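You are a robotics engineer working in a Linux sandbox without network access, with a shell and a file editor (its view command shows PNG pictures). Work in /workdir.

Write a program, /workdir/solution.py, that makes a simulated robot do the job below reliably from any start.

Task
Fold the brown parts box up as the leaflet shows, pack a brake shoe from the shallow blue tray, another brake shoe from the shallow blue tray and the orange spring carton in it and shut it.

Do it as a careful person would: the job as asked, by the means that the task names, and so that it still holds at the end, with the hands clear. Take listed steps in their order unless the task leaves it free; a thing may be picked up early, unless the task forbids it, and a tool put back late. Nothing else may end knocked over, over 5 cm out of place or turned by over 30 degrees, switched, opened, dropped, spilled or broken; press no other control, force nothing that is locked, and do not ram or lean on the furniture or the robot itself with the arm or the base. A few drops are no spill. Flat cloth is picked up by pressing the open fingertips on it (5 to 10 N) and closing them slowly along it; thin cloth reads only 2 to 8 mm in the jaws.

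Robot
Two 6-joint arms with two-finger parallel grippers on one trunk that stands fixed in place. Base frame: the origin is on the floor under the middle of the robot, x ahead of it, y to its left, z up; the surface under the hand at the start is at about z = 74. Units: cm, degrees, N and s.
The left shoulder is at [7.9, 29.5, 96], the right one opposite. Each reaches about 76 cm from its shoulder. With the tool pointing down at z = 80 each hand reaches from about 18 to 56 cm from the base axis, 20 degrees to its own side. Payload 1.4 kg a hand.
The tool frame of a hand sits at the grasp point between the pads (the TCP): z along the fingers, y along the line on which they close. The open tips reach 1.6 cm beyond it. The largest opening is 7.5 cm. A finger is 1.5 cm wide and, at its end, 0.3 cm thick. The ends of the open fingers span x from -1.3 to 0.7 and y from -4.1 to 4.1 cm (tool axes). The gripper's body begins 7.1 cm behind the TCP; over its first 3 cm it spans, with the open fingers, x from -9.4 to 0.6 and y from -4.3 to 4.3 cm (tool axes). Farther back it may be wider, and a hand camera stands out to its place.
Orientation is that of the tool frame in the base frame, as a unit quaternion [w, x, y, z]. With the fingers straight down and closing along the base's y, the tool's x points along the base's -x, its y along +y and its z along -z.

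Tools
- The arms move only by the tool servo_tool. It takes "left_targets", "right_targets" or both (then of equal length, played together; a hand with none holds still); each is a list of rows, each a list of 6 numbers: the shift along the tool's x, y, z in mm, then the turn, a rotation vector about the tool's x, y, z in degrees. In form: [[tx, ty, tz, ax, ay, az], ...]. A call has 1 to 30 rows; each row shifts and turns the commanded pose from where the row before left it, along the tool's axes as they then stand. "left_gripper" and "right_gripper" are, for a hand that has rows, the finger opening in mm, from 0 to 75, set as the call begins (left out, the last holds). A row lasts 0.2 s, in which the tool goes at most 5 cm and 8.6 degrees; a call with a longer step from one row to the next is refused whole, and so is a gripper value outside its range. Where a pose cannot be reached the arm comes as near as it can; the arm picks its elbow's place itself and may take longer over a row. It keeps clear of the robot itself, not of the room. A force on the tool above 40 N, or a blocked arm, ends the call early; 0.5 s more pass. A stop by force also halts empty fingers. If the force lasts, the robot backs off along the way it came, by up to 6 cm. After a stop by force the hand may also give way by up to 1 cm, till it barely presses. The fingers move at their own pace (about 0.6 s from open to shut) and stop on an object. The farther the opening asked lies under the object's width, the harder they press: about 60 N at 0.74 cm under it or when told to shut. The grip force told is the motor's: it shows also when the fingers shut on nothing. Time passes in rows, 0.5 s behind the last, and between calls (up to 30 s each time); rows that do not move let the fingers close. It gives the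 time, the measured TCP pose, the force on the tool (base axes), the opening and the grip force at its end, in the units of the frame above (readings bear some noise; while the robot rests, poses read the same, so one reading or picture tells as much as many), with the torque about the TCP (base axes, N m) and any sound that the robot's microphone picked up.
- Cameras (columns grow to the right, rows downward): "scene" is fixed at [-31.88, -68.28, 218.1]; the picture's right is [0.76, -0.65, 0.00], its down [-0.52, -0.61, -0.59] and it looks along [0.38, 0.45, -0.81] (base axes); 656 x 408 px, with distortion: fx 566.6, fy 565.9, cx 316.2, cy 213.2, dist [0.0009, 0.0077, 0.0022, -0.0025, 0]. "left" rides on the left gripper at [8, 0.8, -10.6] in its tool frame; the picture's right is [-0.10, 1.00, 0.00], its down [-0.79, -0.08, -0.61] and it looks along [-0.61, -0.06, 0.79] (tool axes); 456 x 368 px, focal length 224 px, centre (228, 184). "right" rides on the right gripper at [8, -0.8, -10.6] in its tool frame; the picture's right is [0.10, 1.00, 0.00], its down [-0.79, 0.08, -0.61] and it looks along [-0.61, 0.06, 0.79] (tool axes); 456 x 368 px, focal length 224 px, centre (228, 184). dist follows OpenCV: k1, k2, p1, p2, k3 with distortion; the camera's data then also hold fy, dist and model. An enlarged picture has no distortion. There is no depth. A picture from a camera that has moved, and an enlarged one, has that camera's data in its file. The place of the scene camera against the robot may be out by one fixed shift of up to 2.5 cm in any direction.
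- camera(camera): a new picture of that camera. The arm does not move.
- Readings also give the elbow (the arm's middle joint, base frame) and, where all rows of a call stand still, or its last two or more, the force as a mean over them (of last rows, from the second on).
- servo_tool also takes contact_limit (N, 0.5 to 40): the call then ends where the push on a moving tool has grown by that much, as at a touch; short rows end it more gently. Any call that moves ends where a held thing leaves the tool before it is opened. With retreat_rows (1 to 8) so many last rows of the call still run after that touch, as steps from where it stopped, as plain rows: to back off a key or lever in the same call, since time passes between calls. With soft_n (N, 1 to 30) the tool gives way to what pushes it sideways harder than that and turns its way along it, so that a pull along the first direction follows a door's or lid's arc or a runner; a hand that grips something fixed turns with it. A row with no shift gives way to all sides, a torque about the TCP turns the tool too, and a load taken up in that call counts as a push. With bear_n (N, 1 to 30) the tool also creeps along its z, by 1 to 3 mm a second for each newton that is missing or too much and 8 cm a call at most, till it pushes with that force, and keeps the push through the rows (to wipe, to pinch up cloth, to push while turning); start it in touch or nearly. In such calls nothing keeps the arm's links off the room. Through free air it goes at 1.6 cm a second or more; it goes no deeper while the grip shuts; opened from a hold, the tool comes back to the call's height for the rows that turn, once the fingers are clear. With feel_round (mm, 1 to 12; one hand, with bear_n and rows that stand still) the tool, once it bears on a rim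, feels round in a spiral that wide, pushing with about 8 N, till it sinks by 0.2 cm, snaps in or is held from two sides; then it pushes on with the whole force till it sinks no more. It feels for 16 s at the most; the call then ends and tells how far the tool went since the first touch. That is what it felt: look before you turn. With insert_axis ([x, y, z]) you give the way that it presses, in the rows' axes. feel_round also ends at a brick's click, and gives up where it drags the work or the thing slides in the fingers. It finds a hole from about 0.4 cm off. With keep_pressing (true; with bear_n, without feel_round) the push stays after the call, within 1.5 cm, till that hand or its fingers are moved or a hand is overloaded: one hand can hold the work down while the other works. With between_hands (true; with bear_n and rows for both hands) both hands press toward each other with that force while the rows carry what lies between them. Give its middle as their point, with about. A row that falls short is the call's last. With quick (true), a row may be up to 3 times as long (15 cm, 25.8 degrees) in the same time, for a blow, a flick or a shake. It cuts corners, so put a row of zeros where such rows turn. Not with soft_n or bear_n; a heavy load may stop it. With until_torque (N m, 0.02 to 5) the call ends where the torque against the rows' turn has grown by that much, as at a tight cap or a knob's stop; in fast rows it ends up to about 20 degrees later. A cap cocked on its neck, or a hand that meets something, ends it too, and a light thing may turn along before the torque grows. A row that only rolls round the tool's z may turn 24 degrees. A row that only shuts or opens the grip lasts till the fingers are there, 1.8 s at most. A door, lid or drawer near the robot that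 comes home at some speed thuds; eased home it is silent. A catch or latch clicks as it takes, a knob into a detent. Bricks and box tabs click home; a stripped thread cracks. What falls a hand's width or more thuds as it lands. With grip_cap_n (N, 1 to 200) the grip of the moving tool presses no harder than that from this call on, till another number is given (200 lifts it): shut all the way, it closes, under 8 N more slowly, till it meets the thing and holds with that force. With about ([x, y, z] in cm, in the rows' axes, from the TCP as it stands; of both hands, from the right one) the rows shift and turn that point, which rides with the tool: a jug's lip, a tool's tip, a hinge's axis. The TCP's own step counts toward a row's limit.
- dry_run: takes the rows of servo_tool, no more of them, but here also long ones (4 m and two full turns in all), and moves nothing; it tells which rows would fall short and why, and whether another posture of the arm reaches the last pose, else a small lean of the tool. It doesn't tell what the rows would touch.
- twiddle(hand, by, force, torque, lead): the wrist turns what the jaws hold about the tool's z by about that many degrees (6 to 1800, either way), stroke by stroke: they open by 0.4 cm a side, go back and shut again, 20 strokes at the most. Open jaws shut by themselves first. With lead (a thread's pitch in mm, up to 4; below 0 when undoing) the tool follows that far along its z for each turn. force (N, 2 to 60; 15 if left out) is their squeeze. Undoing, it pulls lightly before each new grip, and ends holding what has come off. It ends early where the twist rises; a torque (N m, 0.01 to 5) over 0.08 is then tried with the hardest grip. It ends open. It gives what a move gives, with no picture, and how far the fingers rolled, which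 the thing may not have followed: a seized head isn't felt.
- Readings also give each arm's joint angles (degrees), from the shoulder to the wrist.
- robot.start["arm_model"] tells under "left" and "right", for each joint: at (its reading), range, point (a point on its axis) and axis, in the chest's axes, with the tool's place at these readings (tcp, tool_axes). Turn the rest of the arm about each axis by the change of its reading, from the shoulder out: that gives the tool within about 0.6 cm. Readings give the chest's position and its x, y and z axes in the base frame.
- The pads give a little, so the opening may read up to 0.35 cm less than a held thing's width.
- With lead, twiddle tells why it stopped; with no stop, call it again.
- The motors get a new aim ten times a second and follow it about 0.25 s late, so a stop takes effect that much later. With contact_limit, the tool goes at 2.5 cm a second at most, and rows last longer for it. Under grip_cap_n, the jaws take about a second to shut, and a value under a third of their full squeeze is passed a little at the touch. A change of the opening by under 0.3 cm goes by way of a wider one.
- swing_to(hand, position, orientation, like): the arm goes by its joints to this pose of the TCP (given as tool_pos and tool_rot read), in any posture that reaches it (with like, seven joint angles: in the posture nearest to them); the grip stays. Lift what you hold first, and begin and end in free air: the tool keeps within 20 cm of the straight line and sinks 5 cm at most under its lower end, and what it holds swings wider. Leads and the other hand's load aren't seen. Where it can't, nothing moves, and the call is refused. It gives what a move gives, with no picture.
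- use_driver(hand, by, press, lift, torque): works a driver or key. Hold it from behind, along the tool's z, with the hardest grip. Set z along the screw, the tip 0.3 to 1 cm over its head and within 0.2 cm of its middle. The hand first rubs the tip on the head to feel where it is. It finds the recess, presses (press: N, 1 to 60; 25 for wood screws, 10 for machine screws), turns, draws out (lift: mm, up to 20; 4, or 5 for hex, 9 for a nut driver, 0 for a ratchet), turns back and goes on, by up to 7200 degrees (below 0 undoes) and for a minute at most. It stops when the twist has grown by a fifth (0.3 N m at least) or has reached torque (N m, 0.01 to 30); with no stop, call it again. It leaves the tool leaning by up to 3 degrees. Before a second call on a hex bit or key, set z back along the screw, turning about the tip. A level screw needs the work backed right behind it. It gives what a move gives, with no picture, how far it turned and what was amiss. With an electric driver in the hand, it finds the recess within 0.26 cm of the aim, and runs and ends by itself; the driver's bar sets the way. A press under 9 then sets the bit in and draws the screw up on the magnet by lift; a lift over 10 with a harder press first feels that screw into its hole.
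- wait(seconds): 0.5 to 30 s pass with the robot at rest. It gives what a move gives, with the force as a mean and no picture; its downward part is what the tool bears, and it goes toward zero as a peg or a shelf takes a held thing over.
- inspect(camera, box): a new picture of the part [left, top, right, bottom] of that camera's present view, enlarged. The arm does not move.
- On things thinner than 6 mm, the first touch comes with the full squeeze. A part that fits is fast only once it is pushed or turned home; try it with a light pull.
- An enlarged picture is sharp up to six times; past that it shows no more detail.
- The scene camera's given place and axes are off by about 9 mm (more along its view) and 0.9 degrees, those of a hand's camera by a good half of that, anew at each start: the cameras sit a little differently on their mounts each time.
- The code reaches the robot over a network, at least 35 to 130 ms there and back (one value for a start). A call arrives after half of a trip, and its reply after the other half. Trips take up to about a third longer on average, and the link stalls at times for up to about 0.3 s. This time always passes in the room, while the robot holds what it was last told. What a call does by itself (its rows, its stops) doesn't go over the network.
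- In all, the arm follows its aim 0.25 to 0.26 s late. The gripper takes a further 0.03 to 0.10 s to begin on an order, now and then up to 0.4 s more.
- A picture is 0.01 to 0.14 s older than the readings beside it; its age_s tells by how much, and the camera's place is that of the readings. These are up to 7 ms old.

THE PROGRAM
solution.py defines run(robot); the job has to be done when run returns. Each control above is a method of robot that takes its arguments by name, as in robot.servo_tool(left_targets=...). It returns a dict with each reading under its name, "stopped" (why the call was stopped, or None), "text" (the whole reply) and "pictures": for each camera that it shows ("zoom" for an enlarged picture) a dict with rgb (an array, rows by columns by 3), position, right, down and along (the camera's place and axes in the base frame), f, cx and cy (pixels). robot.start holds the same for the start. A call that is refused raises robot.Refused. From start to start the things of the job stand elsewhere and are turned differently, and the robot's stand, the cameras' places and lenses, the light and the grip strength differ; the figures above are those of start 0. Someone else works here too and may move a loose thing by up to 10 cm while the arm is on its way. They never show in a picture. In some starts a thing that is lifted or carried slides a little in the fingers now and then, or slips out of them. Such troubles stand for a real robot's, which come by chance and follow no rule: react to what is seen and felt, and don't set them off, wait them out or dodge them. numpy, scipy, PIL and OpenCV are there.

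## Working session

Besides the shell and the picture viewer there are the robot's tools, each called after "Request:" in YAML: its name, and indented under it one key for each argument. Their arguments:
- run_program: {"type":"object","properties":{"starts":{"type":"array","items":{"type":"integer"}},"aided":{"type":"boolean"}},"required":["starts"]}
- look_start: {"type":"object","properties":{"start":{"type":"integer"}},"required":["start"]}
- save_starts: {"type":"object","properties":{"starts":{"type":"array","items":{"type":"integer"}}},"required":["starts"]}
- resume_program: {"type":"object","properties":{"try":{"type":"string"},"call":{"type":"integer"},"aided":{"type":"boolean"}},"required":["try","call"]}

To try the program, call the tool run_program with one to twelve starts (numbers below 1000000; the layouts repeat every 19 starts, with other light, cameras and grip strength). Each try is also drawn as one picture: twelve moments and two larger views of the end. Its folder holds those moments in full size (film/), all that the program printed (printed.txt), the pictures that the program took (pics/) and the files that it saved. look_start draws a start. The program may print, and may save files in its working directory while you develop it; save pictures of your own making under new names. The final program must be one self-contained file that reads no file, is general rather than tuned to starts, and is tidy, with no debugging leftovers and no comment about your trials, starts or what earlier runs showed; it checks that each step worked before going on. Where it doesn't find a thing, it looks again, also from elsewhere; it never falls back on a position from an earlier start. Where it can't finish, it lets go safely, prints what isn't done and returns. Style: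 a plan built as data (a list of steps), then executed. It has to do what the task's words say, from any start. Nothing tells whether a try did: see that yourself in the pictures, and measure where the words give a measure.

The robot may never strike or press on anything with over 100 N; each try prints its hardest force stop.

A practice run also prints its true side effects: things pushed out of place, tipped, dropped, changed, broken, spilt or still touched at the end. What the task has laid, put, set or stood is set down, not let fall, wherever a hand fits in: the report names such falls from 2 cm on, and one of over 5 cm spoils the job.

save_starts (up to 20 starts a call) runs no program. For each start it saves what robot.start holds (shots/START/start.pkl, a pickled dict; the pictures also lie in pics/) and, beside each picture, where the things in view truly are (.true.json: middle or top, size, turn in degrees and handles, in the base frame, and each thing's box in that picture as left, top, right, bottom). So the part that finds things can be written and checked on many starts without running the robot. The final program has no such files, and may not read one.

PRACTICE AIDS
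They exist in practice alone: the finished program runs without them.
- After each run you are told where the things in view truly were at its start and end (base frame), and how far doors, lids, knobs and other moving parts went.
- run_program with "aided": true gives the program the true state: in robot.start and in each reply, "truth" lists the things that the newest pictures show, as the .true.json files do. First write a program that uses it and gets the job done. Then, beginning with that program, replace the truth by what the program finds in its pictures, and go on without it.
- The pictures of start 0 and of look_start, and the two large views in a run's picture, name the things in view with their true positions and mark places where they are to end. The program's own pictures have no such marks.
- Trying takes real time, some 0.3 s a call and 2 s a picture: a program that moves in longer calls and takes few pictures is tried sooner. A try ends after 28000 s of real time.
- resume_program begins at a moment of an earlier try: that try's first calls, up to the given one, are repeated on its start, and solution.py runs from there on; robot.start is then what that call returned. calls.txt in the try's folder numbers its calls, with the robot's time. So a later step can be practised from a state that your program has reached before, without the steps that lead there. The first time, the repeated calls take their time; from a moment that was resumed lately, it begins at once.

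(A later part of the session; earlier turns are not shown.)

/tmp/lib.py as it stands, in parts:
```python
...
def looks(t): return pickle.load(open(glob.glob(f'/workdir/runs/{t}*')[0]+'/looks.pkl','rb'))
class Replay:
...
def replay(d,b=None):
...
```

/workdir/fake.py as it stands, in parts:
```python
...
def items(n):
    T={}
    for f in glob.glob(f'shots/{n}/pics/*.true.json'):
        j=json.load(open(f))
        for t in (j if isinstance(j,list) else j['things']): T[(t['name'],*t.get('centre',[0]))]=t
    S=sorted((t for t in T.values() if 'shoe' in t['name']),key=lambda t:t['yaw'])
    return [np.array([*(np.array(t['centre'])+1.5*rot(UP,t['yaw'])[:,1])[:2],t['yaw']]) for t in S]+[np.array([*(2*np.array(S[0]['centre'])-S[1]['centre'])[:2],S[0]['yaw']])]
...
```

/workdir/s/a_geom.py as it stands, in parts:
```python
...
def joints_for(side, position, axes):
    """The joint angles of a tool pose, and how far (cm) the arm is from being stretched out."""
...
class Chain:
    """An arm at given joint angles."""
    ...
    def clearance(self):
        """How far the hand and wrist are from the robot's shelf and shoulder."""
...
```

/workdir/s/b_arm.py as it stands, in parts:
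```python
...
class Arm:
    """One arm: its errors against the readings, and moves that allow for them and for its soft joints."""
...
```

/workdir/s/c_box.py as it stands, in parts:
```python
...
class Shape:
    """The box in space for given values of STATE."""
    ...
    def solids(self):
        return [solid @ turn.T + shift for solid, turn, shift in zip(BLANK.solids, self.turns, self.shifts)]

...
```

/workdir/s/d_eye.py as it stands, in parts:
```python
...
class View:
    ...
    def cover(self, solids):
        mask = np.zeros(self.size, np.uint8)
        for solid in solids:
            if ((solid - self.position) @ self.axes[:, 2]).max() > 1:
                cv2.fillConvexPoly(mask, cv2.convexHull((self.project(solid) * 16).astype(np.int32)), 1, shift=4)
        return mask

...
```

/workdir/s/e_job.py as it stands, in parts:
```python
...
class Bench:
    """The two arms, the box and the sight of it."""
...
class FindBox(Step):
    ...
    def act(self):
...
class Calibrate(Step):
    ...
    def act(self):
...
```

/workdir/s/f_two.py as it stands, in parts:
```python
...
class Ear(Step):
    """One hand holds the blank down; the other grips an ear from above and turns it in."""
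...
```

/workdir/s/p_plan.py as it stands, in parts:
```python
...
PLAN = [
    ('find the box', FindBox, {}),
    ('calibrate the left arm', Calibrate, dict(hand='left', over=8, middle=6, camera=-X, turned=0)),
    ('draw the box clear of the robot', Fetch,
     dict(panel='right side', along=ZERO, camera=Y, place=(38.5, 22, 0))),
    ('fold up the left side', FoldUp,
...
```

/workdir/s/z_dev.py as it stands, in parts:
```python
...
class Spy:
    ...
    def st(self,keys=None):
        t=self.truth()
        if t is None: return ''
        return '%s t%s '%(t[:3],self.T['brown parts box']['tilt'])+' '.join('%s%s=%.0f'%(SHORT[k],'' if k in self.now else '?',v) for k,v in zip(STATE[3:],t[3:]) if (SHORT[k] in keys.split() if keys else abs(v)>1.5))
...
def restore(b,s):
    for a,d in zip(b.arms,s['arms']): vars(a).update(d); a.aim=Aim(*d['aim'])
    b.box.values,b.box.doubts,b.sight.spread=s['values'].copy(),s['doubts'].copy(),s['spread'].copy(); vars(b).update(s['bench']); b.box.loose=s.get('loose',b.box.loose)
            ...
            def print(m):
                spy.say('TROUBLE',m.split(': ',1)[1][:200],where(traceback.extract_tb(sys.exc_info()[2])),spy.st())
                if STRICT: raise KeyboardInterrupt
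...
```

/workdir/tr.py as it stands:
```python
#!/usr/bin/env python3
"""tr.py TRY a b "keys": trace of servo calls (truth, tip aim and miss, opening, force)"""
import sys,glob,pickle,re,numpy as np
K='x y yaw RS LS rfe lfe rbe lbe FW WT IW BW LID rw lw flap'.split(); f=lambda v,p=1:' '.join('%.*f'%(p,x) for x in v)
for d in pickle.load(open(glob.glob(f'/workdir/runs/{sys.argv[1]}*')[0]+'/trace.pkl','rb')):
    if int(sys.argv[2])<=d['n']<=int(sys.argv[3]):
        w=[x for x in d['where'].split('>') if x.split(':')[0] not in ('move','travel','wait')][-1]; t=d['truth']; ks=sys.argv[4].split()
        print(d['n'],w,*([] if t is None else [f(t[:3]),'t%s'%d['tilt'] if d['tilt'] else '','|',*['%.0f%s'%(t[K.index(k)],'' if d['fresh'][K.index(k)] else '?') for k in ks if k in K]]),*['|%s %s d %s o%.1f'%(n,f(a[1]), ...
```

View /tmp/m.png

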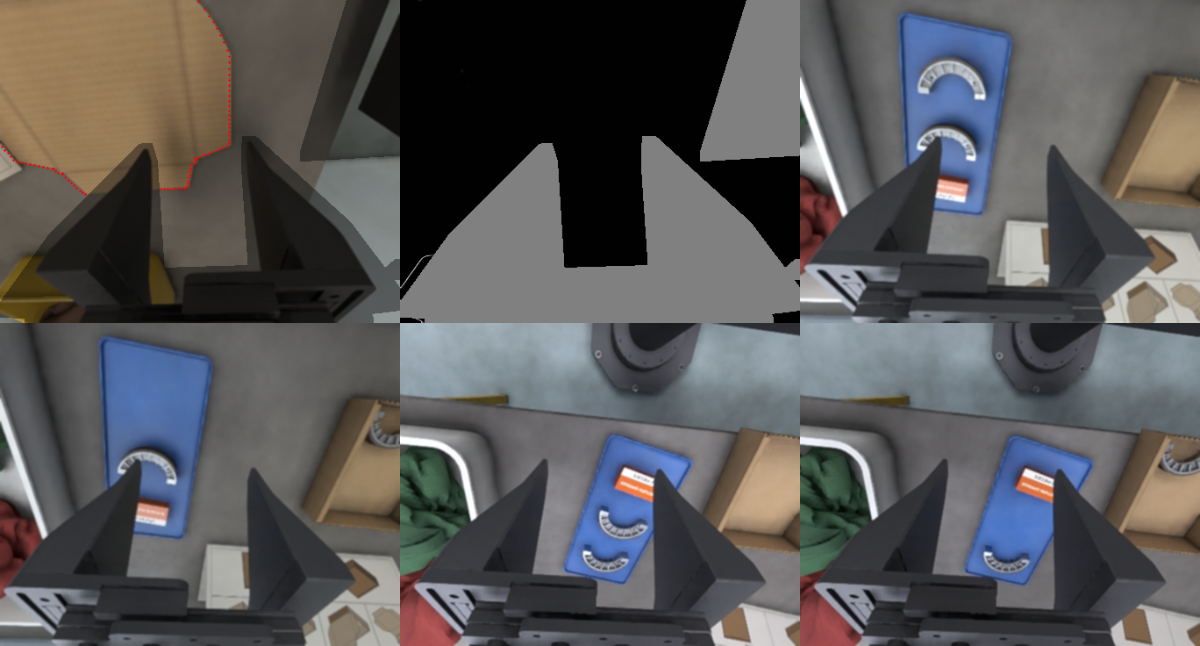

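```bash
cd /workdir && cat > /tmp/a.py <<'E'
exec(open('/workdir/lib.py').read())
from multiprocessing import Pool
def f(t):
    R={'left':[],'right':[]}
    for d in looks(t):
        if 'doubts' not in d or d['n']<10: continue
        b,V=replay(d)
        for v in V:
            body=v.rgb[-45:-10,170:290].mean(axis=(0,1))+2
            m=cv2.erode(v.cover(Shape(b.box.values).solids()),np.ones((15,15)))*v.free>0
            if m.sum()<2000: continue
            c=np.median(v.rgb[m],0)+2
            R[v.arm.name].append((np.log(body[0]/body[2]),np.log(c[0]/c[2]),np.log(c[0]/c[2])-np.log(body[0]/body[2])))
    return t+''.join('\n  %s body %s card %s diff %s first %.2f'%(k,*np.percentile(r,(0,10,50,90,100),axis=0).T,r[0][0]) for k,r in R.items())
with Pool(6) as p:
    for s in p.map(f,['091_start%d'%s for s in (38,42,47,49,53,56)]+['087_start23','087_start26']): print(s)
E
python3 /tmp/a.py; nproc
```

```text
091_start38
  left body [-0.03 -0.02 -0.    0.01  0.01] card [0.46 0.47 0.49 0.5  0.5 ] diff [0.47 0.47 0.49 0.5  0.52] first -0.02
  right body [-0.07 -0.07 -0.06 -0.03 -0.  ] card [0.45 0.46 0.47 0.5  0.54] diff [0.48 0.51 0.53 0.55 0.58] first -0.06
091_start42
  left body [-0.08 -0.05  0.01  0.1   0.13] card [0.43 0.44 0.45 0.46 0.48] diff [0.31 0.36 0.45 0.5  0.55] first 0.02
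  right body [-0.14 -0.14 -0.13 -0.07 -0.  ] card [0.34 0.39 0.4  0.43 0.47] diff [0.35 0.48 0.54 0.56 0.58] first -0.14
091_start47
  left body [-0.01  0.07  0.14  0.38  0.66] card [0.52 0.52 0.54 0.55 0.59] diff [-0.13  0.16  0.4   0.47  0.53] first 0.12
  right body [0.07 0.07 0.07 0.1  0.11] card [0.5  0.53 0.54 0.56 0.57] diff [0.4  0.44 0.46 0.48 0.49] first 0.07
091_start49
  left body [-0.03  0.02  0.03  0.09  0.13] card [0.43 0.44 0.45 0.47 0.49] diff [0.32 0.37 0.42 0.44 0.5 ] first 0.03
  right body [-0.14 -0.14 -0.13 -0.1  -0.06] card [0.31 0.35 0.37 0.38 0.43] diff [0.42 0.45 0.5  0.51 0.58] first -0.14
091_start53
  left body [-0.04 -0.04 -0.02 -0.01  0.01] card [0.45 0.46 0.47 0.48 0.48] diff [0.47 0.47 0.48 0.5  0.5 ] first -0.04
  right body [-0.17 -0.17 -0.17 -0.15 -0.14] card [0.35 0.36 0.36 0.37 0.37] diff [0.5  0.51 0.52 0.53 0.54] first -0.17
091_start56
  left body [-0.07 -0.07 -0.06 -0.03 -0.03] card [0.41 0.41 0.42 0.42 0.43] diff [0.45 0.45 0.47 0.48 0.49] first -0.07
  right body [-0.11 -0.11 -0.1  -0.07 -0.06] card [0.4  0.41 0.42 0.42 0.43] diff [0.47 0.49 0.52 0.52 0.53] first -0.11
087_start23
  left body [0.04 0.07 0.09 0.11 0.19] card [0.49 0.56 0.57 0.58 0.61] diff [0.39 0.46 0.48 0.51 0.53] first 0.10
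  right body [-0.03 -0.03 -0.02  0.02  0.06] card [0.25 0.52 0.54 0.55 0.57] diff [0.27 0.51 0.56 0.57 0.58] first -0.03
087_start26
  left body [-0.07 -0.05 -0.03 -0.02 -0.02] card [0.41 0.43 0.43 0.44 0.46] diff [0.44 0.45 0.47 0.49 0.51] first -0.03
  right body [0.05 0.05 0.06 0.07 0.08] card [0.43 0.5  0.52 0.53 0.61] diff [0.36 0.44 0.46 0.48 0.55] first 0.05
2
```

```bash
cd /workdir && cat fake.py; sed -n 198,203p runs/091_start53/calls.txt | cut -c1-300; cat exp/guard.py | head -70; ls runs/088*
```

```text
"""offline check of reach on all layouts: a robot that follows every command, a sight that sees what is expected"""
exec(open('/tmp/lib.py').read()); import traceback
BOX=[(37,21,15),(30,16,-7),(38.5,23.3,3),(34.9,12.5,-13),(35.9,16.4,-12),(27.2,23.4,-19),(35.8,14.8,21),(30.8,20.2,7),(37.4,15,16),(33.6,25.7,12),(30,10.1,13),(45.2,24.9,31),(33.1,17.9,-4),(28.9,23.2,-20),(25.9,13.6,-1),(28.7,26.6,19),(34.6,24.8,-34),(37.9,22.6,8),(40.8,26.2,1)]
class Fake:
    Refused=KeyError
    def __init__(s,n): s.start=pickle.load(open(f'shots/{n}/start.pkl','rb')); s.r=dict(s.start); s.r['stopped']=None; s.r['heard']='click'; s.n=0
    def wait(s,**k): return s.r
    swing_to=wait
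    def servo_tool(s,**k):
        s.n+=1
        for h in ('left','right'):
            w,x,y,z=s.r[h+'_tool_rot']; R=Rotation.from_quat([x,y,z,w]); p=np.array(s.r[h+'_tool_pos'],float)
            for row in k.get(h+'_targets',[]):
                p=p+R.apply(row[:3])/10; R=R*Rotation.from_rotvec(row[3:],degrees=True)
                q,sl=joints_for(1 if h=='left' else -1,p,R.as_matrix()); m=Chain(1 if h=='left' else -1,q).clearance(); room=min(*(q-JOINT_RANGE[:,0]),*(JOINT_RANGE[:,1]-q),5*sl)
                if m<.6 or room<0:
                    key=('guard' if m<.6 else 'joint',h,s.what,[f.name+':%d'%f.lineno for f in traceback.extract_stack() if re.search('/[e-p]_',f.filename)][-1]); s.warn[key]=min(s.warn.get(key,99),round(float(m if m<.6 else room),1))
            x,y,z,w=R.as_quat(); s.r[h+'_tool_rot']=[w,x,y,z]; s.r[h+'_tool_pos']=p
            if h+'_gripper' in k: s.r[h+'_opening']=max(.2,k[h+'_gripper']/10)
        return s.r
looks=[0]
def look(s,*a,**k): looks[0]+=1; return 0
Bench.look=look; Sight.fingertips=lambda s,a:0; View=lambda *a:0; g0=Crease.grip
def grip(s): g0(s); s.held_at=1.7
Crease.grip=grip
def items(n):
    T={}
    for f in glob.glob(f'shots/{n}/pics/*.true.json'):
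        j=json.load(open(f))
        for t in (j if isinstance(j,list) else j['things']): T[(t['name'],*t.get('centre',[0]))]=t
    S=sorted((t for t in T.values() if 'shoe' in t['name']),key=lambda t:t['yaw'])
    return [np.array([*(np.array(t['centre'])+1.5*rot(UP,t['yaw'])[:,1])[:2],t['yaw']]) for t in S]+[np.array([*(2*np.array(S[0]['centre'])-S[1]['centre'])[:2],S[0]['yaw']])]
Pack.holding=lambda s:True; p0=Pack.bring
def bring(s,pick,pitch,slot):
    H=pick.about(ZERO)+HAND@pick.axes.T; o.append('%s p%d x%s u%.1f v%.1f y%.0f;'%(pick.point[:2].round(),pitch,(pick.axes[:2,0]*9).round(),*slot[:2],H[H[:,2]<85,1].min(initial=0))+'SWAY%.0f'%(57*pick.axes[2,1])*int(abs(pick.axes[2,1])>.01)); s.flip=pick.axes[:2,0]@(cos(I[len(b.packed)][2]),sin(I[len(b.packed)][2]))<0; return p0(s,pick,pitch,slot)
Pack.bring=bring; c0=Pack.check
def check(s,pitch,slot):
    I[len(b.packed)]=np.array([*b.box.place((*slot[:2],0))[:2],slot[2]+b.box['yaw']+180*s.flip]); return c0(s,pitch,slot)
Pack.check=check; Part.locate=lambda *a:I[len(b.packed)]
for n in eval(sys.argv[1]):
    I=items(n)
    def match(s,v): s.box.values[:3]=BOX[n]; return True
    FindBox.match=match; rb=Fake(n); rb.warn={}; b=Bench(rb); o=[]
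    for what,kind,st in PLAN:
        rb.what=what; looks[0]=0
        try:
            step=kind(b,**st)
            def go():
                if not step.done(): step.prepare(); step.act()
            go()
            if kind is Calibrate: o.append(looks[0])
            if not step.done(): o.append('NOT DONE '+what)
        except Trouble as e: o.append((what,str(e),[f.name+':%d'%f.lineno for f in traceback.extract_tb(e.__traceback__)][2:-1])); break
    print(n,rb.n,*o,rb.warn or '')
198 384.2 s servo_tool
199 384.2 s camera
200 389.8 s servo_tool
201 390.7 s servo_tool
202 391.9 s servo_tool
203 392.7 s swing_to

import pickle
def run(robot):
    b=Bench(robot); L=b.left; rng=np.random.default_rng(0); out=[]
    b.right.travel(Aim(np.array([30,-40,97.]),axes_from(-UP,-X))); L.travel(Aim(np.array([36,22,92.]),axes_from(-UP,-X)),grip=1)
    while len(out)<420:
        k=len(out)%3
        if k==0: R=rot(UP,rng.uniform(-8,8))@axes_from((-sin(t:=rng.uniform(-68,50)),0,-cos(t)),Y*rng.choice([1,-1]))
        else: R=from_rotvec([*rng.normal(0,18,2),0])@rot(UP,rng.uniform(-115,115))@axes_from(-UP,-X)
        p=np.array([36,rng.uniform(10,50),TABLE+rng.uniform(0,3 if k==0 else 12)]); tcp=p-R@TIP
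        def ok(x):
            q,s=joints_for(1,tcp+X*(x-36),R); return min(*(q-JOINT_RANGE[:,0]),*(JOINT_RANGE[:,1]-q),5*s)>1
        def m(x):
            P=tcp+X*(x-36)+HAND@R.T; return P[(P[:,2]>80)&(P[:,2]<97)&(P[:,1]<48),0].min(initial=99)
        xs=[x for x in np.arange(48,8,-.5) if ok(x) and 11<m(x)<23]
        if len(xs)<8 or m(xs[0])<19 or m(xs[-1])>15: continue
        a,c=tcp+X*(xs[0]-36),tcp+X*(xs[-1]-36); p0,R0=L.command
        rows=[[*(R0.T@(a-p0)*10),*rotvec(R0.T@R)],[*(R.T@(c-a)*10),0,0,0]]
        r=robot.dry_run(left_targets=[[float(v) for v in w] for w in rows]); out.append((a,c,R,r['text']))
    pickle.dump(out,open('guard.pkl','wb')); print(' '*3000)
calls.txt
film
film.png
guard.pkl
pics
printed.txt
solution.py
```

```bash
cd /workdir && cat > /tmp/a.py <<'E'
exec(open('/workdir/lib.py').read())
for t in ('091_start53','091_start56','091_start38','091_start42'):
    b=Bench(Replay()); restore(b,pickle.loads(pickle.load(open(f'runs/{t}/states.pkl','rb'))[8][1]))
    def play(s,poses,grip=None,cap=0):
        print(t,len(poses),st.tilt,b.left.errors[:9])
        for i,(p,R) in enumerate(poses):
            q=joints_for(1,p,R)[0]; c=Chain(1,q)
            if i in (len(poses)-5,len(poses)-1): print(i+1,p,q.round(),round(c.clearance(),2),'x',R[:,0],'z',R[:,2],'p3',c.points[3],'p4',c.points[4],'cam',p+R@(8.2,0,-12))
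        raise KeyError
    Arm.play=play; st=Ear(b,**PLAN[8][2])
    try: st.act()
    except KeyError: pass
G=pickle.load(open(glob.glob('runs/088*/guard.pkl')[0],'rb')); print(G[0][3][:400])
E
python3 /tmp/a.py; ./tr.py 091_start53 199 203 "L" | cut -c1-200
```

```text
091_start53 23 0 [ 0.22 -0.21 -0.21 -5.13 -2.58 -0.99 -0.94  0.02  0.  ]
19 [24.56 34.59 82.81] [-26.  -4. 145.  40.  91.  80.] 4.04 x [ 0.28 -0.96 -0.01] z [-0.04  0.   -1.  ] p3 [ 24.15  38.88 106.88] p4 [23.94 38.78 99.48] cam [27.29 26.69 94.7 ]
23 [24.31 34.51 77.77] [-26.   7. 150.  25.  91.  80.] 1.94 x [ 0.28 -0.96 -0.01] z [-0.05 -0.   -1.  ] p3 [ 24.12  38.91 101.83] p4 [23.84 38.78 94.42] cam [27.13 26.66 89.68]
091_start56 23 0 [-0.19  0.03  0.11 -2.76 -0.31  2.62  0.2  -0.05  0.1 ]
19 [24.44 34.28 83.01] [-27.  -7. 148.  38.  89.  80.] 3.49 x [ 0.29 -0.96  0.02] z [ 0.03 -0.01 -1.  ] p3 [ 22.59  38.62 106.95] p4 [22.71 38.68 99.54] cam [26.52 26.58 95.16]
23 [24.23 34.23 77.94] [-28.   4. 154.  22.  89.  79.] 1.26 x [ 0.29 -0.96  0.02] z [ 0.02 -0.02 -1.  ] p3 [ 22.6   38.67 101.88] p4 [22.65 38.7  94.47] cam [26.4  26.58 90.11]
091_start38 23 0 [ 0.48 -0.08  0.36  0.05  0.24  2.47 -0.44  0.02 -0.  ]
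19 [26.34 35.25 83.23] [-28.  -5. 146.  35.  88.  77.] 5.0 x [ 0.25 -0.97  0.02] z [ 0.08  0.   -1.  ] p3 [ 23.49  39.2  107.12] p4 [23.95 39.44 99.73] cam [27.49 27.27 95.32]
23 [26.15 35.21 78.12] [-28.   6. 151.  19.  88.  77.] 3.08 x [ 0.25 -0.97  0.02] z [ 0.07 -0.   -1.  ] p3 [ 23.51  39.26 102.02] p4 [23.9  39.47 94.63] cam [27.39 27.27 90.24]
091_start42 23 0 [-0.22 -0.11  0.48  1.65  0.66  0.26  0.45  0.21 -0.05]
19 [26.85 35.13 83.39] [-27.  -6. 146.  34.  88.  77.] 5.33 x [ 0.25 -0.97  0.02] z [ 0.11  0.01 -0.99] p3 [ 23.33  38.88 107.22] p4 [23.99 39.22 99.84] cam [27.62 27.06 95.46]
23 [26.67 35.09 78.27] [-27.   5. 152.  18.  88.  77.] 3.4 x [ 0.25 -0.97  0.02] z [ 0.1   0.01 -1.  ] p3 [ 23.36  38.95 102.11] p4 [23.96 39.25 94.73] cam [27.52 27.07 90.36]
every row is in reach
200 act:1148 35.3 23.4 1.5  | |L -10.6 11.9 2.6 d 0.3 -0.1 2.3 o3.5
201 loosen:337 35.3 23.4 1.5  | |L -10.6 11.9 2.6 d 0.2 -0.1 2.1 o4.5
202 recover:347 35.3 23.4 1.5  | |L -10.6 11.9 2.6 d -0.2 -0.1 4.9 o4.5
203 resync:328 35.3 23.4 1.5  | |L -10.6 11.9 2.6 d -0.2 -0.1 4.9 o4.5
```

```bash
cd /workdir && ./tr.py 091_start38 262 312 "FW WT IW lfe rfe LS RS L R" | cut -c1-190
```

```text
262 hover:805 38.2 23.9 5.2  | 0 -1 18 79 86 84 86 |L -0.2 3.0 2.3 d -0.0 0.1 0.1 o7.5 |R -0.0 -22.0 9.0 d -0.1 -0.1 -0.3 o7.5
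265 hold:823 38.2 23.9 5.2  | 0 -1 18 79 86 84 86 |L 0.0 3.5 0.9 d -0.2 0.2 0.1 o7.5 |R -0.1 -21.8 9.0 d -0.1 -0.1 -0.3 o7.5
266 hold:825 38.2 23.9 5.2  | 0 -1 18 79 86 84 86 |L 0.0 3.5 0.3 d -0.4 0.2 0.3 o7.4 |R -0.1 -21.8 9.0 d -0.1 -0.1 -0.3 o7.5
267 lift:1207 38.2 23.9 5.2  | 0 -1 18 79 86 84 86 |L 0.0 3.5 0.3 d -0.4 0.2 0.3 o7.4 |R 0.0 -22.0 1.5 d -0.2 0.1 0.1 o0.0
268 lift:1208 38.2 23.9 5.0  | 0 0 19 79 86 84 86 |L 0.0 3.5 0.3 d -0.4 0.2 0.3 o7.4 |R -0.0 -18.5 0.5 d 0.1 -0.3 -0.2 o0.0
269 lift:1211 38.2 23.9 5.0  | 90 7 30 91 90 82 86 |L 0.0 3.5 0.3 d -0.4 0.2 0.3 o7.4 |R -0.0 -6.8 8.8 d -0.1 0.4 0.1 o0.0
270 lift:1212 38.2 23.9 5.0  | 44 1 19 79 88 82 86 |L 0.0 3.5 0.3 d -0.4 0.2 0.3 o7.4 |R -0.0 -17.1 5.0 d -0.1 -0.0 0.1 o0.0
271 roll_over:1218 38.2 23.9 5.0  | 44 1 19 79 88 82 86 |L 0.0 3.5 0.3 d -0.4 0.2 0.3 o7.4 |R -3.0 -16.6 5.7 d -0.1 -0.0 -0.1 o0.0
272 roll_over:1219 38.2 23.9 5.0  | 44 1 19 79 88 82 86 |L 0.0 3.5 0.3 d -0.4 0.2 0.3 o7.4 |R -3.0 -16.6 5.7 d -0.1 -0.1 -0.2 o4.5
273 roll_over:1221 38.2 23.9 5.0  | 90 17 53 92 90 81 86 |L 0.0 3.5 0.3 d -0.3 0.2 0.3 o7.5 |R -3.0 -5.6 7.5 d -0.3 0.1 -0.3 o4.5
274 roll_over:1223 38.2 23.9 5.0  | 87 13 96 89 89 81 86 |L 0.0 3.5 0.3 d -0.3 0.2 0.3 o7.5 |R -3.0 -5.2 5.9 d -0.4 -0.5 -0.9 o4.6
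275 roll_over:1224 38.2 23.9 5.0  | 90 15 116 90 90 84 86 |L 0.0 3.5 0.3 d -0.3 0.2 0.3 o7.5 |R -3.0 -5.7 4.1 d -0.3 -0.2 -0.5 o4.6
276 pinch:1232 38.2 23.9 5.0  | 90 34 120 90 90 86 86 |L 0.0 3.5 0.3 d -0.3 0.2 0.3 o7.5 |R -3.0 -5.7 4.1 d -0.2 -0.1 -0.6 o1.7
277 pinch:1233 38.2 23.9 5.0  | 91 54 124 90 90 87 87 |L 0.0 3.5 0.3 d -0.3 0.2 0.3 o7.5 |R -3.0 -8.8 3.0 d -0.2 0.2 -0.0 o0.8
278 pinch:1234 38.2 23.9 5.0  | 87 38 105 89 89 88 88 |L 0.0 3.5 0.3 d -0.3 0.2 0.3 o7.5 |R -3.0 -8.8 3.0 d -0.0 0.8 0.3 o2.6
279 pinch:1235 38.2 23.9 5.0  | 90 43 119 90 90 88 88 |L 0.0 3.5 0.3 d -0.3 0.2 0.3 o7.5 |R -3.0 -8.1 1.3 d -0.5 0.1 -1.0 o2.6
280 pinch:1236 38.2 23.9 5.0  | 90 42 119 90 90 88 88 |L 0.0 3.5 0.3 d -0.3 0.2 0.3 o7.5 |R -3.0 -8.8 1.3 d -0.2 0.6 -0.8 o2.6
281 pinch:1239 38.2 23.9 5.3  | 91 57 123 90 90 88 88 |L 0.0 3.5 0.3 d -0.3 0.2 0.3 o7.5 |R -3.0 -8.8 1.3 d -0.2 -0.0 -0.8 o0.8
282 pinch:1240 38.2 23.9 5.3  | 91 57 122 90 90 88 88 |L 0.0 3.5 0.3 d -0.3 0.2 0.3 o7.5 |R -3.0 -8.8 1.3 d -0.2 -0.0 -0.8 o0.8
283 lift_off:831 38.3 23.9 5.2  | 90 58 122 90 90 88 88 |L 0.0 3.5 1.3 d -0.1 0.1 -0.0 o7.5 |R -3.0 -8.8 1.3 d -0.2 -0.1 -0.8 o0.8
284 seat:1249 38.2 23.8 5.3  | 90 58 122 90 90 88 88 |L 0.0 3.5 1.3 d 0.1 -0.1 0.1 o0.0 |R -3.0 -8.8 1.3 d -0.2 -0.1 -0.8 o0.8
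285 seat:1250 38.3 23.7 5.2  | 90 58 122 90 90 88 88 |L 6.0 -8.5 7.0 d 0.0 0.2 0.2 o0.0 |R -3.0 -8.8 1.3 d -0.2 -0.2 -0.7 o0.8
286 seat:1251 38.3 23.7 5.2  | 90 58 122 90 90 88 88 |L 6.0 -8.5 6.2 d 0.1 0.1 0.0 o0.0 |R -3.0 -8.8 1.3 d -0.2 -0.2 -0.7 o0.8
287 seat:1252 38.3 23.7 5.2  | 90 58 122 90 90 88 88 |L 6.0 -8.5 5.7 d -0.3 0.4 -0.7 o0.0 |R -3.0 -8.8 1.3 d -0.2 -0.2 -0.7 o0.8
288 seat:1256 38.2 23.7 5.2  | 90 58 121 90 90 88 88 |L 6.0 -8.5 5.5 d -1.5 2.1 -3.6 o0.0 |R -3.0 -8.8 1.3 d -0.2 -0.2 -0.7 o0.8
289 seat:1257 38.3 23.2 5.5 t1 | 90 49 116 90 90 88 88 |L 6.0 -8.5 5.5 d -1.8 2.2 -3.8 o0.0 |R -3.0 -8.8 1.3 d -0.2 -0.1 -0.3 o2.0
290 seat:1262 38.5 23.4 4.7 t1 | 90 58 121 90 90 88 88 |L 6.0 -8.5 5.5 d -1.8 2.2 -3.8 o0.0 |R -3.0 -8.8 1.3 d -0.2 -0.4 -0.2 o0.8
291 seat:1256 38.3 23.3 4.4 t1 | 90 59 121 90 90 88 88 |L 6.0 -8.5 5.5 d -2.3 2.8 -4.8 o0.0 |R -3.0 -8.8 1.3 d -0.4 -0.5 -0.3 o0.8
292 seat:1257 38.2 22.8 4.9  | 90 49 115 90 90 88 88 |L 6.0 -8.5 5.5 d -2.4 2.8 -5.0 o0.0 |R -3.0 -8.8 1.3 d -0.4 -0.4 -0.0 o2.0
293 seat:1262 38.2 22.9 4.7  | 91 58 122 90 90 88 88 |L 6.0 -8.5 5.5 d -2.4 2.8 -5.0 o0.0 |R -3.0 -8.8 1.3 d -0.3 -0.9 -0.0 o0.9
294 seat:1256 38.2 22.9 4.7  | 91 58 122 90 90 88 88 |L 6.0 -8.5 5.5 d -2.4 2.8 -5.0 o0.0 |R -3.0 -8.8 1.3 d -0.3 -0.9 -0.0 o0.9
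295 seat:1257 38.2 22.9 4.7  | 88 46 103 89 89 88 88 |L 6.0 -8.5 5.5 d -2.4 2.8 -5.0 o0.0 |R -3.0 -8.8 1.3 d -0.0 0.1 0.2 o3.5
296 seat:1262 38.2 22.9 4.7  | 90 58 121 90 90 88 88 |L 6.0 -8.5 5.5 d -2.4 2.8 -5.0 o0.0 |R -3.0 -8.8 1.3 d -0.0 -0.8 0.1 o0.9
297 seat:1256 38.2 22.9 4.7  | 90 59 121 90 90 88 88 |L 6.0 -8.5 5.5 d -2.4 2.8 -5.0 o0.0 |R -3.0 -8.8 1.3 d -0.0 -0.8 0.1 o0.9
298 seat:1257 38.2 22.9 4.7  | 88 46 104 89 89 88 88 |L 6.0 -8.5 5.5 d -2.4 2.8 -5.0 o0.0 |R -3.0 -8.8 1.3 d 0.2 0.0 0.3 o3.6
299 seat:1262 38.2 22.9 4.9  | 91 57 122 90 90 88 88 |L 6.0 -8.5 5.5 d -2.4 2.8 -5.0 o0.0 |R -3.0 -8.8 1.3 d 0.1 -0.8 0.3 o0.8
300 seat:1256 38.2 22.9 4.9  | 91 58 122 90 90 88 88 |L 6.0 -8.5 5.5 d -2.3 2.8 -5.0 o0.0 |R -3.0 -8.8 1.3 d 0.1 -0.8 0.3 o0.9
301 seat:1257 38.2 22.9 4.9  | 88 46 104 89 89 88 88 |L 6.0 -8.5 5.5 d -2.3 2.8 -5.0 o0.0 |R -3.0 -8.8 1.3 d 0.2 -0.1 0.5 o3.6
302 seat:1262 38.2 22.9 4.9  | 91 58 121 90 90 88 88 |L 6.0 -8.5 5.5 d -2.4 2.8 -5.0 o0.0 |R -3.0 -8.8 1.3 d 0.3 -0.8 0.5 o0.9
303 seat:1256 38.2 22.9 4.9  | 90 59 121 90 90 88 88 |L 6.0 -8.5 5.5 d -2.4 2.8 -5.0 o0.0 |R -3.0 -8.8 1.3 d 0.3 -0.8 0.5 o0.9
304 seat:1257 38.2 22.9 4.9  | 88 46 104 89 89 88 88 |L 6.0 -8.5 5.5 d -2.4 2.8 -5.0 o0.0 |R -3.0 -8.8 1.3 d 0.4 -0.1 0.6 o3.6
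305 seat:1262 38.2 22.9 4.7  | 91 58 122 90 90 88 89 |L 6.0 -8.5 5.5 d -2.3 2.8 -5.0 o0.0 |R -3.0 -8.8 1.3 d 0.3 -0.8 0.6 o0.9
306 seat:1263 38.2 22.9 4.7  | 87 45 102 89 89 88 89 |L 6.0 -8.5 5.5 d -2.3 2.8 -5.0 o0.0 |R -3.0 -8.8 1.3 d 0.5 0.0 0.8 o3.6
307 lift_off:831 38.3 22.6 4.1  | 87 44 102 89 89 88 89 |L 6.0 -8.5 8.5 d -0.1 -0.1 -0.1 o0.0 |R -3.0 -8.8 1.3 d 0.5 -0.0 0.8 o3.6
308 seat:1265 38.1 23.4 2.0  | 54 33 75 86 88 88 89 |L 6.0 -8.5 8.5 d -0.0 -0.0 -0.1 o0.0 |R -3.0 -8.8 8.3 d 0.0 -0.5 -0.3 o3.6
309 seat:1266 38.1 23.4 2.0  | 52 33 73 86 88 88 89 |L 6.0 -8.5 8.5 d -0.0 -0.0 -0.1 o0.0 |R -3.0 -20.8 11.3 d -0.2 0.0 -0.2 o3.6
310 seat:1267 38.1 23.4 2.0  | 52 33 73 86 88 88 89 |L 0.0 8.0 14.0 d -0.2 -0.0 0.1 o7.5 |R -3.0 -20.8 11.3 d -0.2 0.0 -0.2 o3.6
311 watch:814 38.1 23.4 2.0  | 52 33? 73 86 88 88 89 |L 0.0 8.0 14.0 d -0.2 -0.0 0.1 o7.5 |R -9.1 -36.0 20.0 d -0.1 -0.0 -0.1 o7.4
```

```bash
cd /workdir && grep -n "STEP 1[12]\|HEARD" runs/091_start4*/log.txt; cat tr.py
```

```text
runs/091_start42/log.txt:60:[281] STEP 11 roll the front wall over and lock its tabs t=578/644
runs/091_start42/log.txt:62:[319]    HEARD click, click
runs/091_start42/log.txt:64:[327] STEP 12 fold up the left wing t=670/743
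runs/091_start47/log.txt:62:[256] STEP 11 roll the front wall over and lock its tabs t=536/594
runs/091_start47/log.txt:64:[291]    HEARD click, click
runs/091_start47/log.txt:66:[299] STEP 12 fold up the left wing t=622/684
runs/091_start49/log.txt:58:[262] STEP 11 roll the front wall over and lock its tabs t=547/615
runs/091_start49/log.txt:60:[294]    HEARD click, click
runs/091_start49/log.txt:62:[302] STEP 12 fold up the left wing t=628/699
#!/usr/bin/env python3
"""tr.py TRY a b "keys": trace of servo calls (truth, tip aim and miss, opening, force)"""
import sys,glob,pickle,re,numpy as np
K='x y yaw RS LS rfe lfe rbe lbe FW WT IW BW LID rw lw flap'.split(); f=lambda v,p=1:' '.join('%.*f'%(p,x) for x in v)
for d in pickle.load(open(glob.glob(f'/workdir/runs/{sys.argv[1]}*')[0]+'/trace.pkl','rb')):
    if int(sys.argv[2])<=d['n']<=int(sys.argv[3]):
        w=[x for x in d['where'].split('>') if x.split(':')[0] not in ('move','travel','wait')][-1]; t=d['truth']; ks=sys.argv[4].split()
        print(d['n'],w,*([] if t is None else [f(t[:3]),'t%s'%d['tilt'] if d['tilt'] else '','|',*['%.0f%s'%(t[K.index(k)],'' if d['fresh'][K.index(k)] else '?') for k in ks if k in K]]),*['|%s %s d %s o%.1f'%(n,f(a[1]),f(a[2]-a[1]),a[3])+(' F '+f(a[4],0))*('F' in ks)+(' r '+f(a[5],0))*('r' in ks) for n,a in zip('LR',d['arms']) if a[0] or n in ks],*(d['parts'] if 'parts' in ks else []))
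```

```bash
cd /workdir && ./tr.py 091_start42 305 320 "FW WT IW L R" | cut -c1-190;  ./tr.py 091_start47 280 292 "FW WT IW L R" | cut -c1-190; ./tr.py 091_start49 286 295 "FW WT IW L R" | cut -c1-190; echo; ./tr.py 091_start38 314 330 "FW WT IW L R F" | cut -c1-190
```

```text
305 seat:1249 38.3 23.3 5.2  | 90 59 121 |L -0.0 3.5 1.3 d -0.1 -0.1 0.0 o0.0 |R -3.0 -8.8 1.3 d 0.0 -0.0 -0.6 o0.8
306 seat:1250 38.3 23.2 5.2  | 90 59 121 |L 6.0 -8.6 7.0 d -0.1 -0.1 0.1 o0.0 |R -3.0 -8.8 1.3 d -0.0 -0.1 -0.6 o0.8
307 seat:1251 38.3 23.2 5.3  | 90 59 121 |L 6.0 -8.6 6.2 d -0.2 -0.2 0.1 o0.0 |R -3.0 -8.8 1.3 d -0.0 -0.1 -0.6 o0.8
308 seat:1252 38.3 23.2 5.3  | 90 59 121 |L 6.0 -8.6 5.7 d -0.3 0.1 -0.1 o0.0 |R -3.0 -8.8 1.3 d -0.0 -0.1 -0.6 o0.8
309 seat:1256 38.3 23.2 5.5  | 90 59 120 |L 6.0 -8.6 5.5 d -0.4 -0.0 0.0 o0.0 |R -3.0 -8.8 1.3 d -0.0 -0.2 -0.6 o0.8
310 seat:1257 38.3 23.2 5.5  | 90 62 110 |L 6.0 -8.6 5.5 d -0.4 -0.0 -0.0 o0.0 |R -3.0 -8.8 1.3 d 0.0 -0.0 -0.5 o2.1
311 seat:1262 38.3 23.2 5.3  | 90 67 113 |L 6.0 -8.6 5.5 d -0.4 0.1 -0.0 o0.0 |R -3.0 -8.8 1.3 d 0.0 -0.1 -0.4 o0.9
312 seat:1256 38.3 23.2 5.3  | 90 67 113 |L 6.0 -8.6 5.5 d -0.3 -0.0 -0.0 o0.0 |R -3.0 -8.8 1.3 d 0.0 -0.1 -0.4 o0.9
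313 seat:1257 38.3 23.2 5.3  | 90 70 105 |L 6.0 -8.6 5.5 d -0.3 -0.0 -0.1 o0.0 |R -3.0 -8.8 1.3 d 0.0 -0.1 -0.5 o2.0
314 seat:1262 38.3 23.2 5.5  | 90 71 109 |L 6.0 -8.6 5.5 d -0.3 -0.0 -0.1 o0.0 |R -3.0 -8.8 1.3 d 0.0 -0.1 -0.1 o0.9
315 seat:1256 38.3 23.2 5.5  | 90 71 109 |L 6.0 -8.6 5.5 d -0.3 -0.0 -0.1 o0.0 |R -3.0 -8.8 1.3 d 0.0 -0.2 -0.1 o0.9
316 seat:1257 38.3 23.2 5.5  | 90 70 108 |L 6.0 -8.6 5.5 d -0.3 -0.0 -0.1 o0.0 |R -3.0 -8.8 1.3 d -0.0 -0.3 -0.0 o3.6
317 seat:1262 38.3 23.2 5.6  | 90 70 110 |L 6.0 -8.6 5.5 d -0.3 -0.0 -0.1 o0.0 |R -3.0 -8.8 1.3 d 0.2 -0.1 -0.0 o0.9
318 seat:1256 38.3 23.2 5.6  | 90 70 110 |L 6.0 -8.6 5.5 d -0.3 -0.0 -0.1 o0.0 |R -3.0 -8.8 1.3 d 0.2 -0.1 -0.0 o0.9
319 seat:1257 38.3 23.2 5.6  | 90 83 96 |L 6.0 -8.6 5.5 d -0.3 0.1 -0.2 o0.0 |R -3.0 -8.8 1.3 d 0.2 -0.2 -0.0 o3.6
320 seat:1263 38.3 23.2 5.6  | 90 83 96 |L 6.0 -8.6 5.5 d -0.3 0.1 -0.2 o0.0 |R -3.0 -8.8 1.3 d 0.2 -0.2 -0.0 o3.6
280 seat:1249 38.7 23.1 5.6  | 90 58 121 |L -0.0 3.5 1.3 d -0.1 -0.1 0.1 o0.0 |R -3.0 -8.8 1.3 d -0.2 -0.0 -0.6 o0.8
281 seat:1250 38.7 23.1 5.8  | 90 58 121 |L 6.0 -8.6 7.0 d 0.0 -0.0 0.1 o0.0 |R -3.0 -8.8 1.3 d -0.2 -0.0 -0.6 o0.8
282 seat:1251 38.7 23.1 5.8  | 90 58 121 |L 6.0 -8.6 6.2 d -0.1 0.0 -0.0 o0.0 |R -3.0 -8.8 1.3 d -0.2 -0.0 -0.6 o0.8
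283 seat:1252 38.7 23.1 5.8  | 90 58 121 |L 6.0 -8.6 5.7 d -0.2 0.1 -0.0 o0.0 |R -3.0 -8.8 1.3 d -0.2 -0.0 -0.6 o0.8
284 seat:1256 38.7 23.1 6.0  | 90 59 121 |L 6.0 -8.6 5.5 d -0.2 0.1 -0.0 o0.0 |R -3.0 -8.8 1.3 d -0.2 -0.1 -0.6 o0.8
285 seat:1257 38.7 23.1 6.0  | 90 62 108 |L 6.0 -8.6 5.5 d -0.3 0.1 -0.0 o0.0 |R -3.0 -8.8 1.3 d -0.2 0.2 -0.5 o2.0
286 seat:1262 38.7 23.1 5.6  | 90 70 110 |L 6.0 -8.6 5.5 d -0.3 0.1 -0.1 o0.0 |R -3.0 -8.8 1.3 d -0.2 -0.0 -0.4 o0.8
287 seat:1256 38.7 23.1 5.6  | 90 70 110 |L 6.0 -8.6 5.5 d -0.2 0.1 -0.1 o0.0 |R -3.0 -8.8 1.3 d -0.2 -0.0 -0.4 o0.8
288 seat:1257 38.7 23.1 5.6  | 90 70 109 |L 6.0 -8.6 5.5 d -0.1 0.0 -0.1 o0.0 |R -3.0 -8.8 1.3 d -0.1 -0.1 -0.4 o1.9
289 seat:1262 38.7 23.1 5.8  | 90 70 110 |L 6.0 -8.6 5.5 d -0.1 0.1 -0.1 o0.0 |R -3.0 -8.8 1.3 d -0.1 -0.0 -0.3 o0.9
290 seat:1256 38.7 23.1 6.0  | 90 70 110 |L 6.0 -8.6 5.5 d -0.1 0.1 -0.1 o0.0 |R -3.0 -8.8 1.3 d -0.1 -0.0 -0.3 o0.9
291 seat:1257 38.7 23.1 6.0  | 90 83 96 |L 6.0 -8.6 5.5 d -0.1 0.2 -0.2 o0.0 |R -3.0 -8.8 1.3 d -0.1 -0.0 -0.3 o3.6
292 seat:1263 38.7 23.1 6.0  | 90 84 96 |L 6.0 -8.6 5.5 d -0.1 0.2 -0.2 o0.0 |R -3.0 -8.8 1.3 d -0.1 -0.0 -0.3 o3.6
286 seat:1249 37.3 23.2 3.8  | 90 59 121 |L -0.0 3.5 1.3 d 0.1 -0.1 0.1 o0.0 |R -3.0 -8.8 1.3 d -0.1 -0.1 -0.7 o0.8
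287 seat:1250 37.3 23.2 4.0  | 90 59 121 |L 6.0 -8.6 7.0 d -0.0 -0.1 0.1 o0.0 |R -3.0 -8.8 1.3 d -0.1 -0.1 -0.7 o0.8
288 seat:1251 37.3 23.2 4.0  | 90 59 121 |L 6.0 -8.6 6.2 d 0.1 -0.2 0.2 o0.0 |R -3.0 -8.8 1.3 d -0.1 -0.1 -0.7 o0.8
289 seat:1252 37.3 23.2 4.0  | 90 59 121 |L 6.0 -8.6 5.7 d -0.2 0.0 -0.1 o0.0 |R -3.0 -8.8 1.3 d -0.1 -0.1 -0.7 o0.8
290 seat:1256 37.3 23.2 4.1  | 90 59 120 |L 6.0 -8.6 5.5 d -0.2 -0.0 0.1 o0.0 |R -3.0 -8.8 1.3 d -0.1 -0.2 -0.7 o0.8
291 seat:1257 37.3 23.2 4.0  | 90 67 104 |L 6.0 -8.6 5.5 d -0.2 -0.1 0.1 o0.0 |R -3.0 -8.8 1.3 d -0.0 0.0 -0.5 o2.0
292 seat:1262 37.3 23.2 3.8  | 90 71 109 |L 6.0 -8.6 5.5 d -0.2 -0.0 0.0 o0.0 |R -3.0 -8.8 1.3 d 0.0 -0.1 -0.3 o0.9
293 seat:1256 37.3 23.2 3.8  | 90 71 109 |L 6.0 -8.6 5.5 d -0.2 0.1 0.0 o0.0 |R -3.0 -8.8 1.3 d 0.0 -0.1 -0.3 o0.9
294 seat:1257 37.3 23.2 3.8  | 90 86 93 |L 6.0 -8.6 5.5 d -0.2 0.1 -0.1 o0.0 |R -3.0 -8.8 1.3 d 0.0 -0.0 -0.2 o2.0
295 seat:1263 37.3 23.2 3.8  | 90 87 93 |L 6.0 -8.6 5.5 d -0.2 0.1 -0.2 o0.0 |R -3.0 -8.8 1.3 d 0.0 -0.2 -0.1 o3.6

314 hover:805 38.1 23.4 2.0  | 52 33 73 |L -0.3 8.4 14.0 d -0.2 -0.0 0.1 o7.5 F 1 1 1 |R 0.0 -22.0 9.0 d 0.3 0.0 0.1 o7.4 F -1 -2 0
317 hold:823 38.1 23.4 2.0  | 52 33 73 |L -0.0 3.5 0.9 d 0.1 -0.0 0.1 o7.5 F 1 -0 0 |R 0.2 -22.0 9.0 d 0.3 0.0 0.1 o7.4 F -2 -1 -0
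318 hold:825 38.1 23.4 2.0  | 52 33 72 |L -0.0 3.5 0.3 d -0.1 -0.0 0.3 o7.5 F 0 0 19 |R 0.2 -22.0 9.0 d 0.3 0.0 0.1 o7.4 F -0 -1 0
319 act:1196 38.1 23.4 2.0  | 52 33 72 |L -0.0 3.5 0.3 d -0.1 -0.0 0.3 o7.5 F 0 -0 20 |R 0.0 -11.6 5.7 d -0.1 -0.0 -0.1 o0.0 F -1 -0 1
320 roll_over:1218 38.1 23.4 2.0  | 50 33 72 |L -0.0 3.5 0.3 d -0.1 -0.0 0.3 o7.5 F 0 1 19 |R -3.0 -10.4 5.9 d 1.1 0.2 0.7 o0.0 F 4 2 0
321 roll_over:1219 38.1 23.4 2.0  | 33 33 74 |L -0.0 3.5 0.3 d -0.1 -0.0 0.3 o7.5 F 1 1 19 |R -3.0 -10.4 5.9 d 1.0 0.2 0.9 o4.4 F 1 -0 1
322 roll_over:1221 38.1 23.4 2.0  | 16 33 73 |L -0.0 3.5 0.3 d -0.1 -0.0 0.3 o7.5 F 0 -0 18 |R -3.0 -5.2 5.9 d -1.2 -4.5 -4.7 o4.4 F -3 -5 1
323 roll_over:1223 38.1 23.4 2.0  | 16 33 72 |L -0.0 3.5 0.3 d -0.1 -0.0 0.3 o7.5 F 0 -1 19 |R -3.0 -5.2 5.9 d -2.1 -4.7 -5.1 o4.4 F -3 -4 2
324 roll_over:1224 38.1 23.4 2.0  | 8 33 72 |L -0.0 3.5 0.3 d -0.1 -0.0 0.3 o7.5 F 1 0 19 |R -3.0 -5.7 4.1 d -2.2 -4.2 -3.7 o4.5 F -0 -2 5
325 pinch:1232 38.0 23.9 3.1  | 33 60 -2 |L -0.0 3.5 0.3 d 0.0 -0.3 0.7 o7.5 F 1 0 0 |R -3.0 -5.7 4.1 d -1.9 -4.5 -1.2 o0.4 F -1 -2 6
326 loosen:337 38.0 24.0 3.0  | 27 33 24 |L -0.0 3.5 0.3 d 0.0 -0.2 0.6 o7.5 F 0 0 -0 |R -3.0 -5.7 4.1 d -1.8 -4.0 -2.1 o2.5 F 1 -0 2
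327 recover:347 38.0 23.9 3.0  | 25 33 24 |L -0.0 3.5 0.3 d 0.0 -0.2 0.6 o7.5 F 0 1 2 |R -3.0 -5.7 4.1 d -2.3 -4.7 -1.1 o2.5 F 1 -0 -1
328 recover:347 38.0 23.9 2.9  | 26 33 26 |L -0.0 3.5 0.3 d 0.0 -0.2 0.6 o7.5 F -0 -0 2 |R -3.0 -5.7 4.1 d -2.2 -4.5 1.9 o2.5 F -0 -1 -2
329 resync:328 38.0 23.9 2.9  | 26 33 26 |L -0.0 3.5 0.3 d 0.0 -0.2 0.6 o7.5 F -0 -0 0 |R -3.0 -5.7 4.1 d -2.2 -4.5 1.9 o2.5 F -2 -1 -0
330 recover:347 38.0 23.9 2.9  | 26 33 26 |L -0.0 3.5 0.3 d -0.4 -0.2 3.1 o7.5 F 1 0 -1 |R -4.8 -12.8 5.9 d 0.0 0.0 0.0 o2.5 F 0 -1 -0
```

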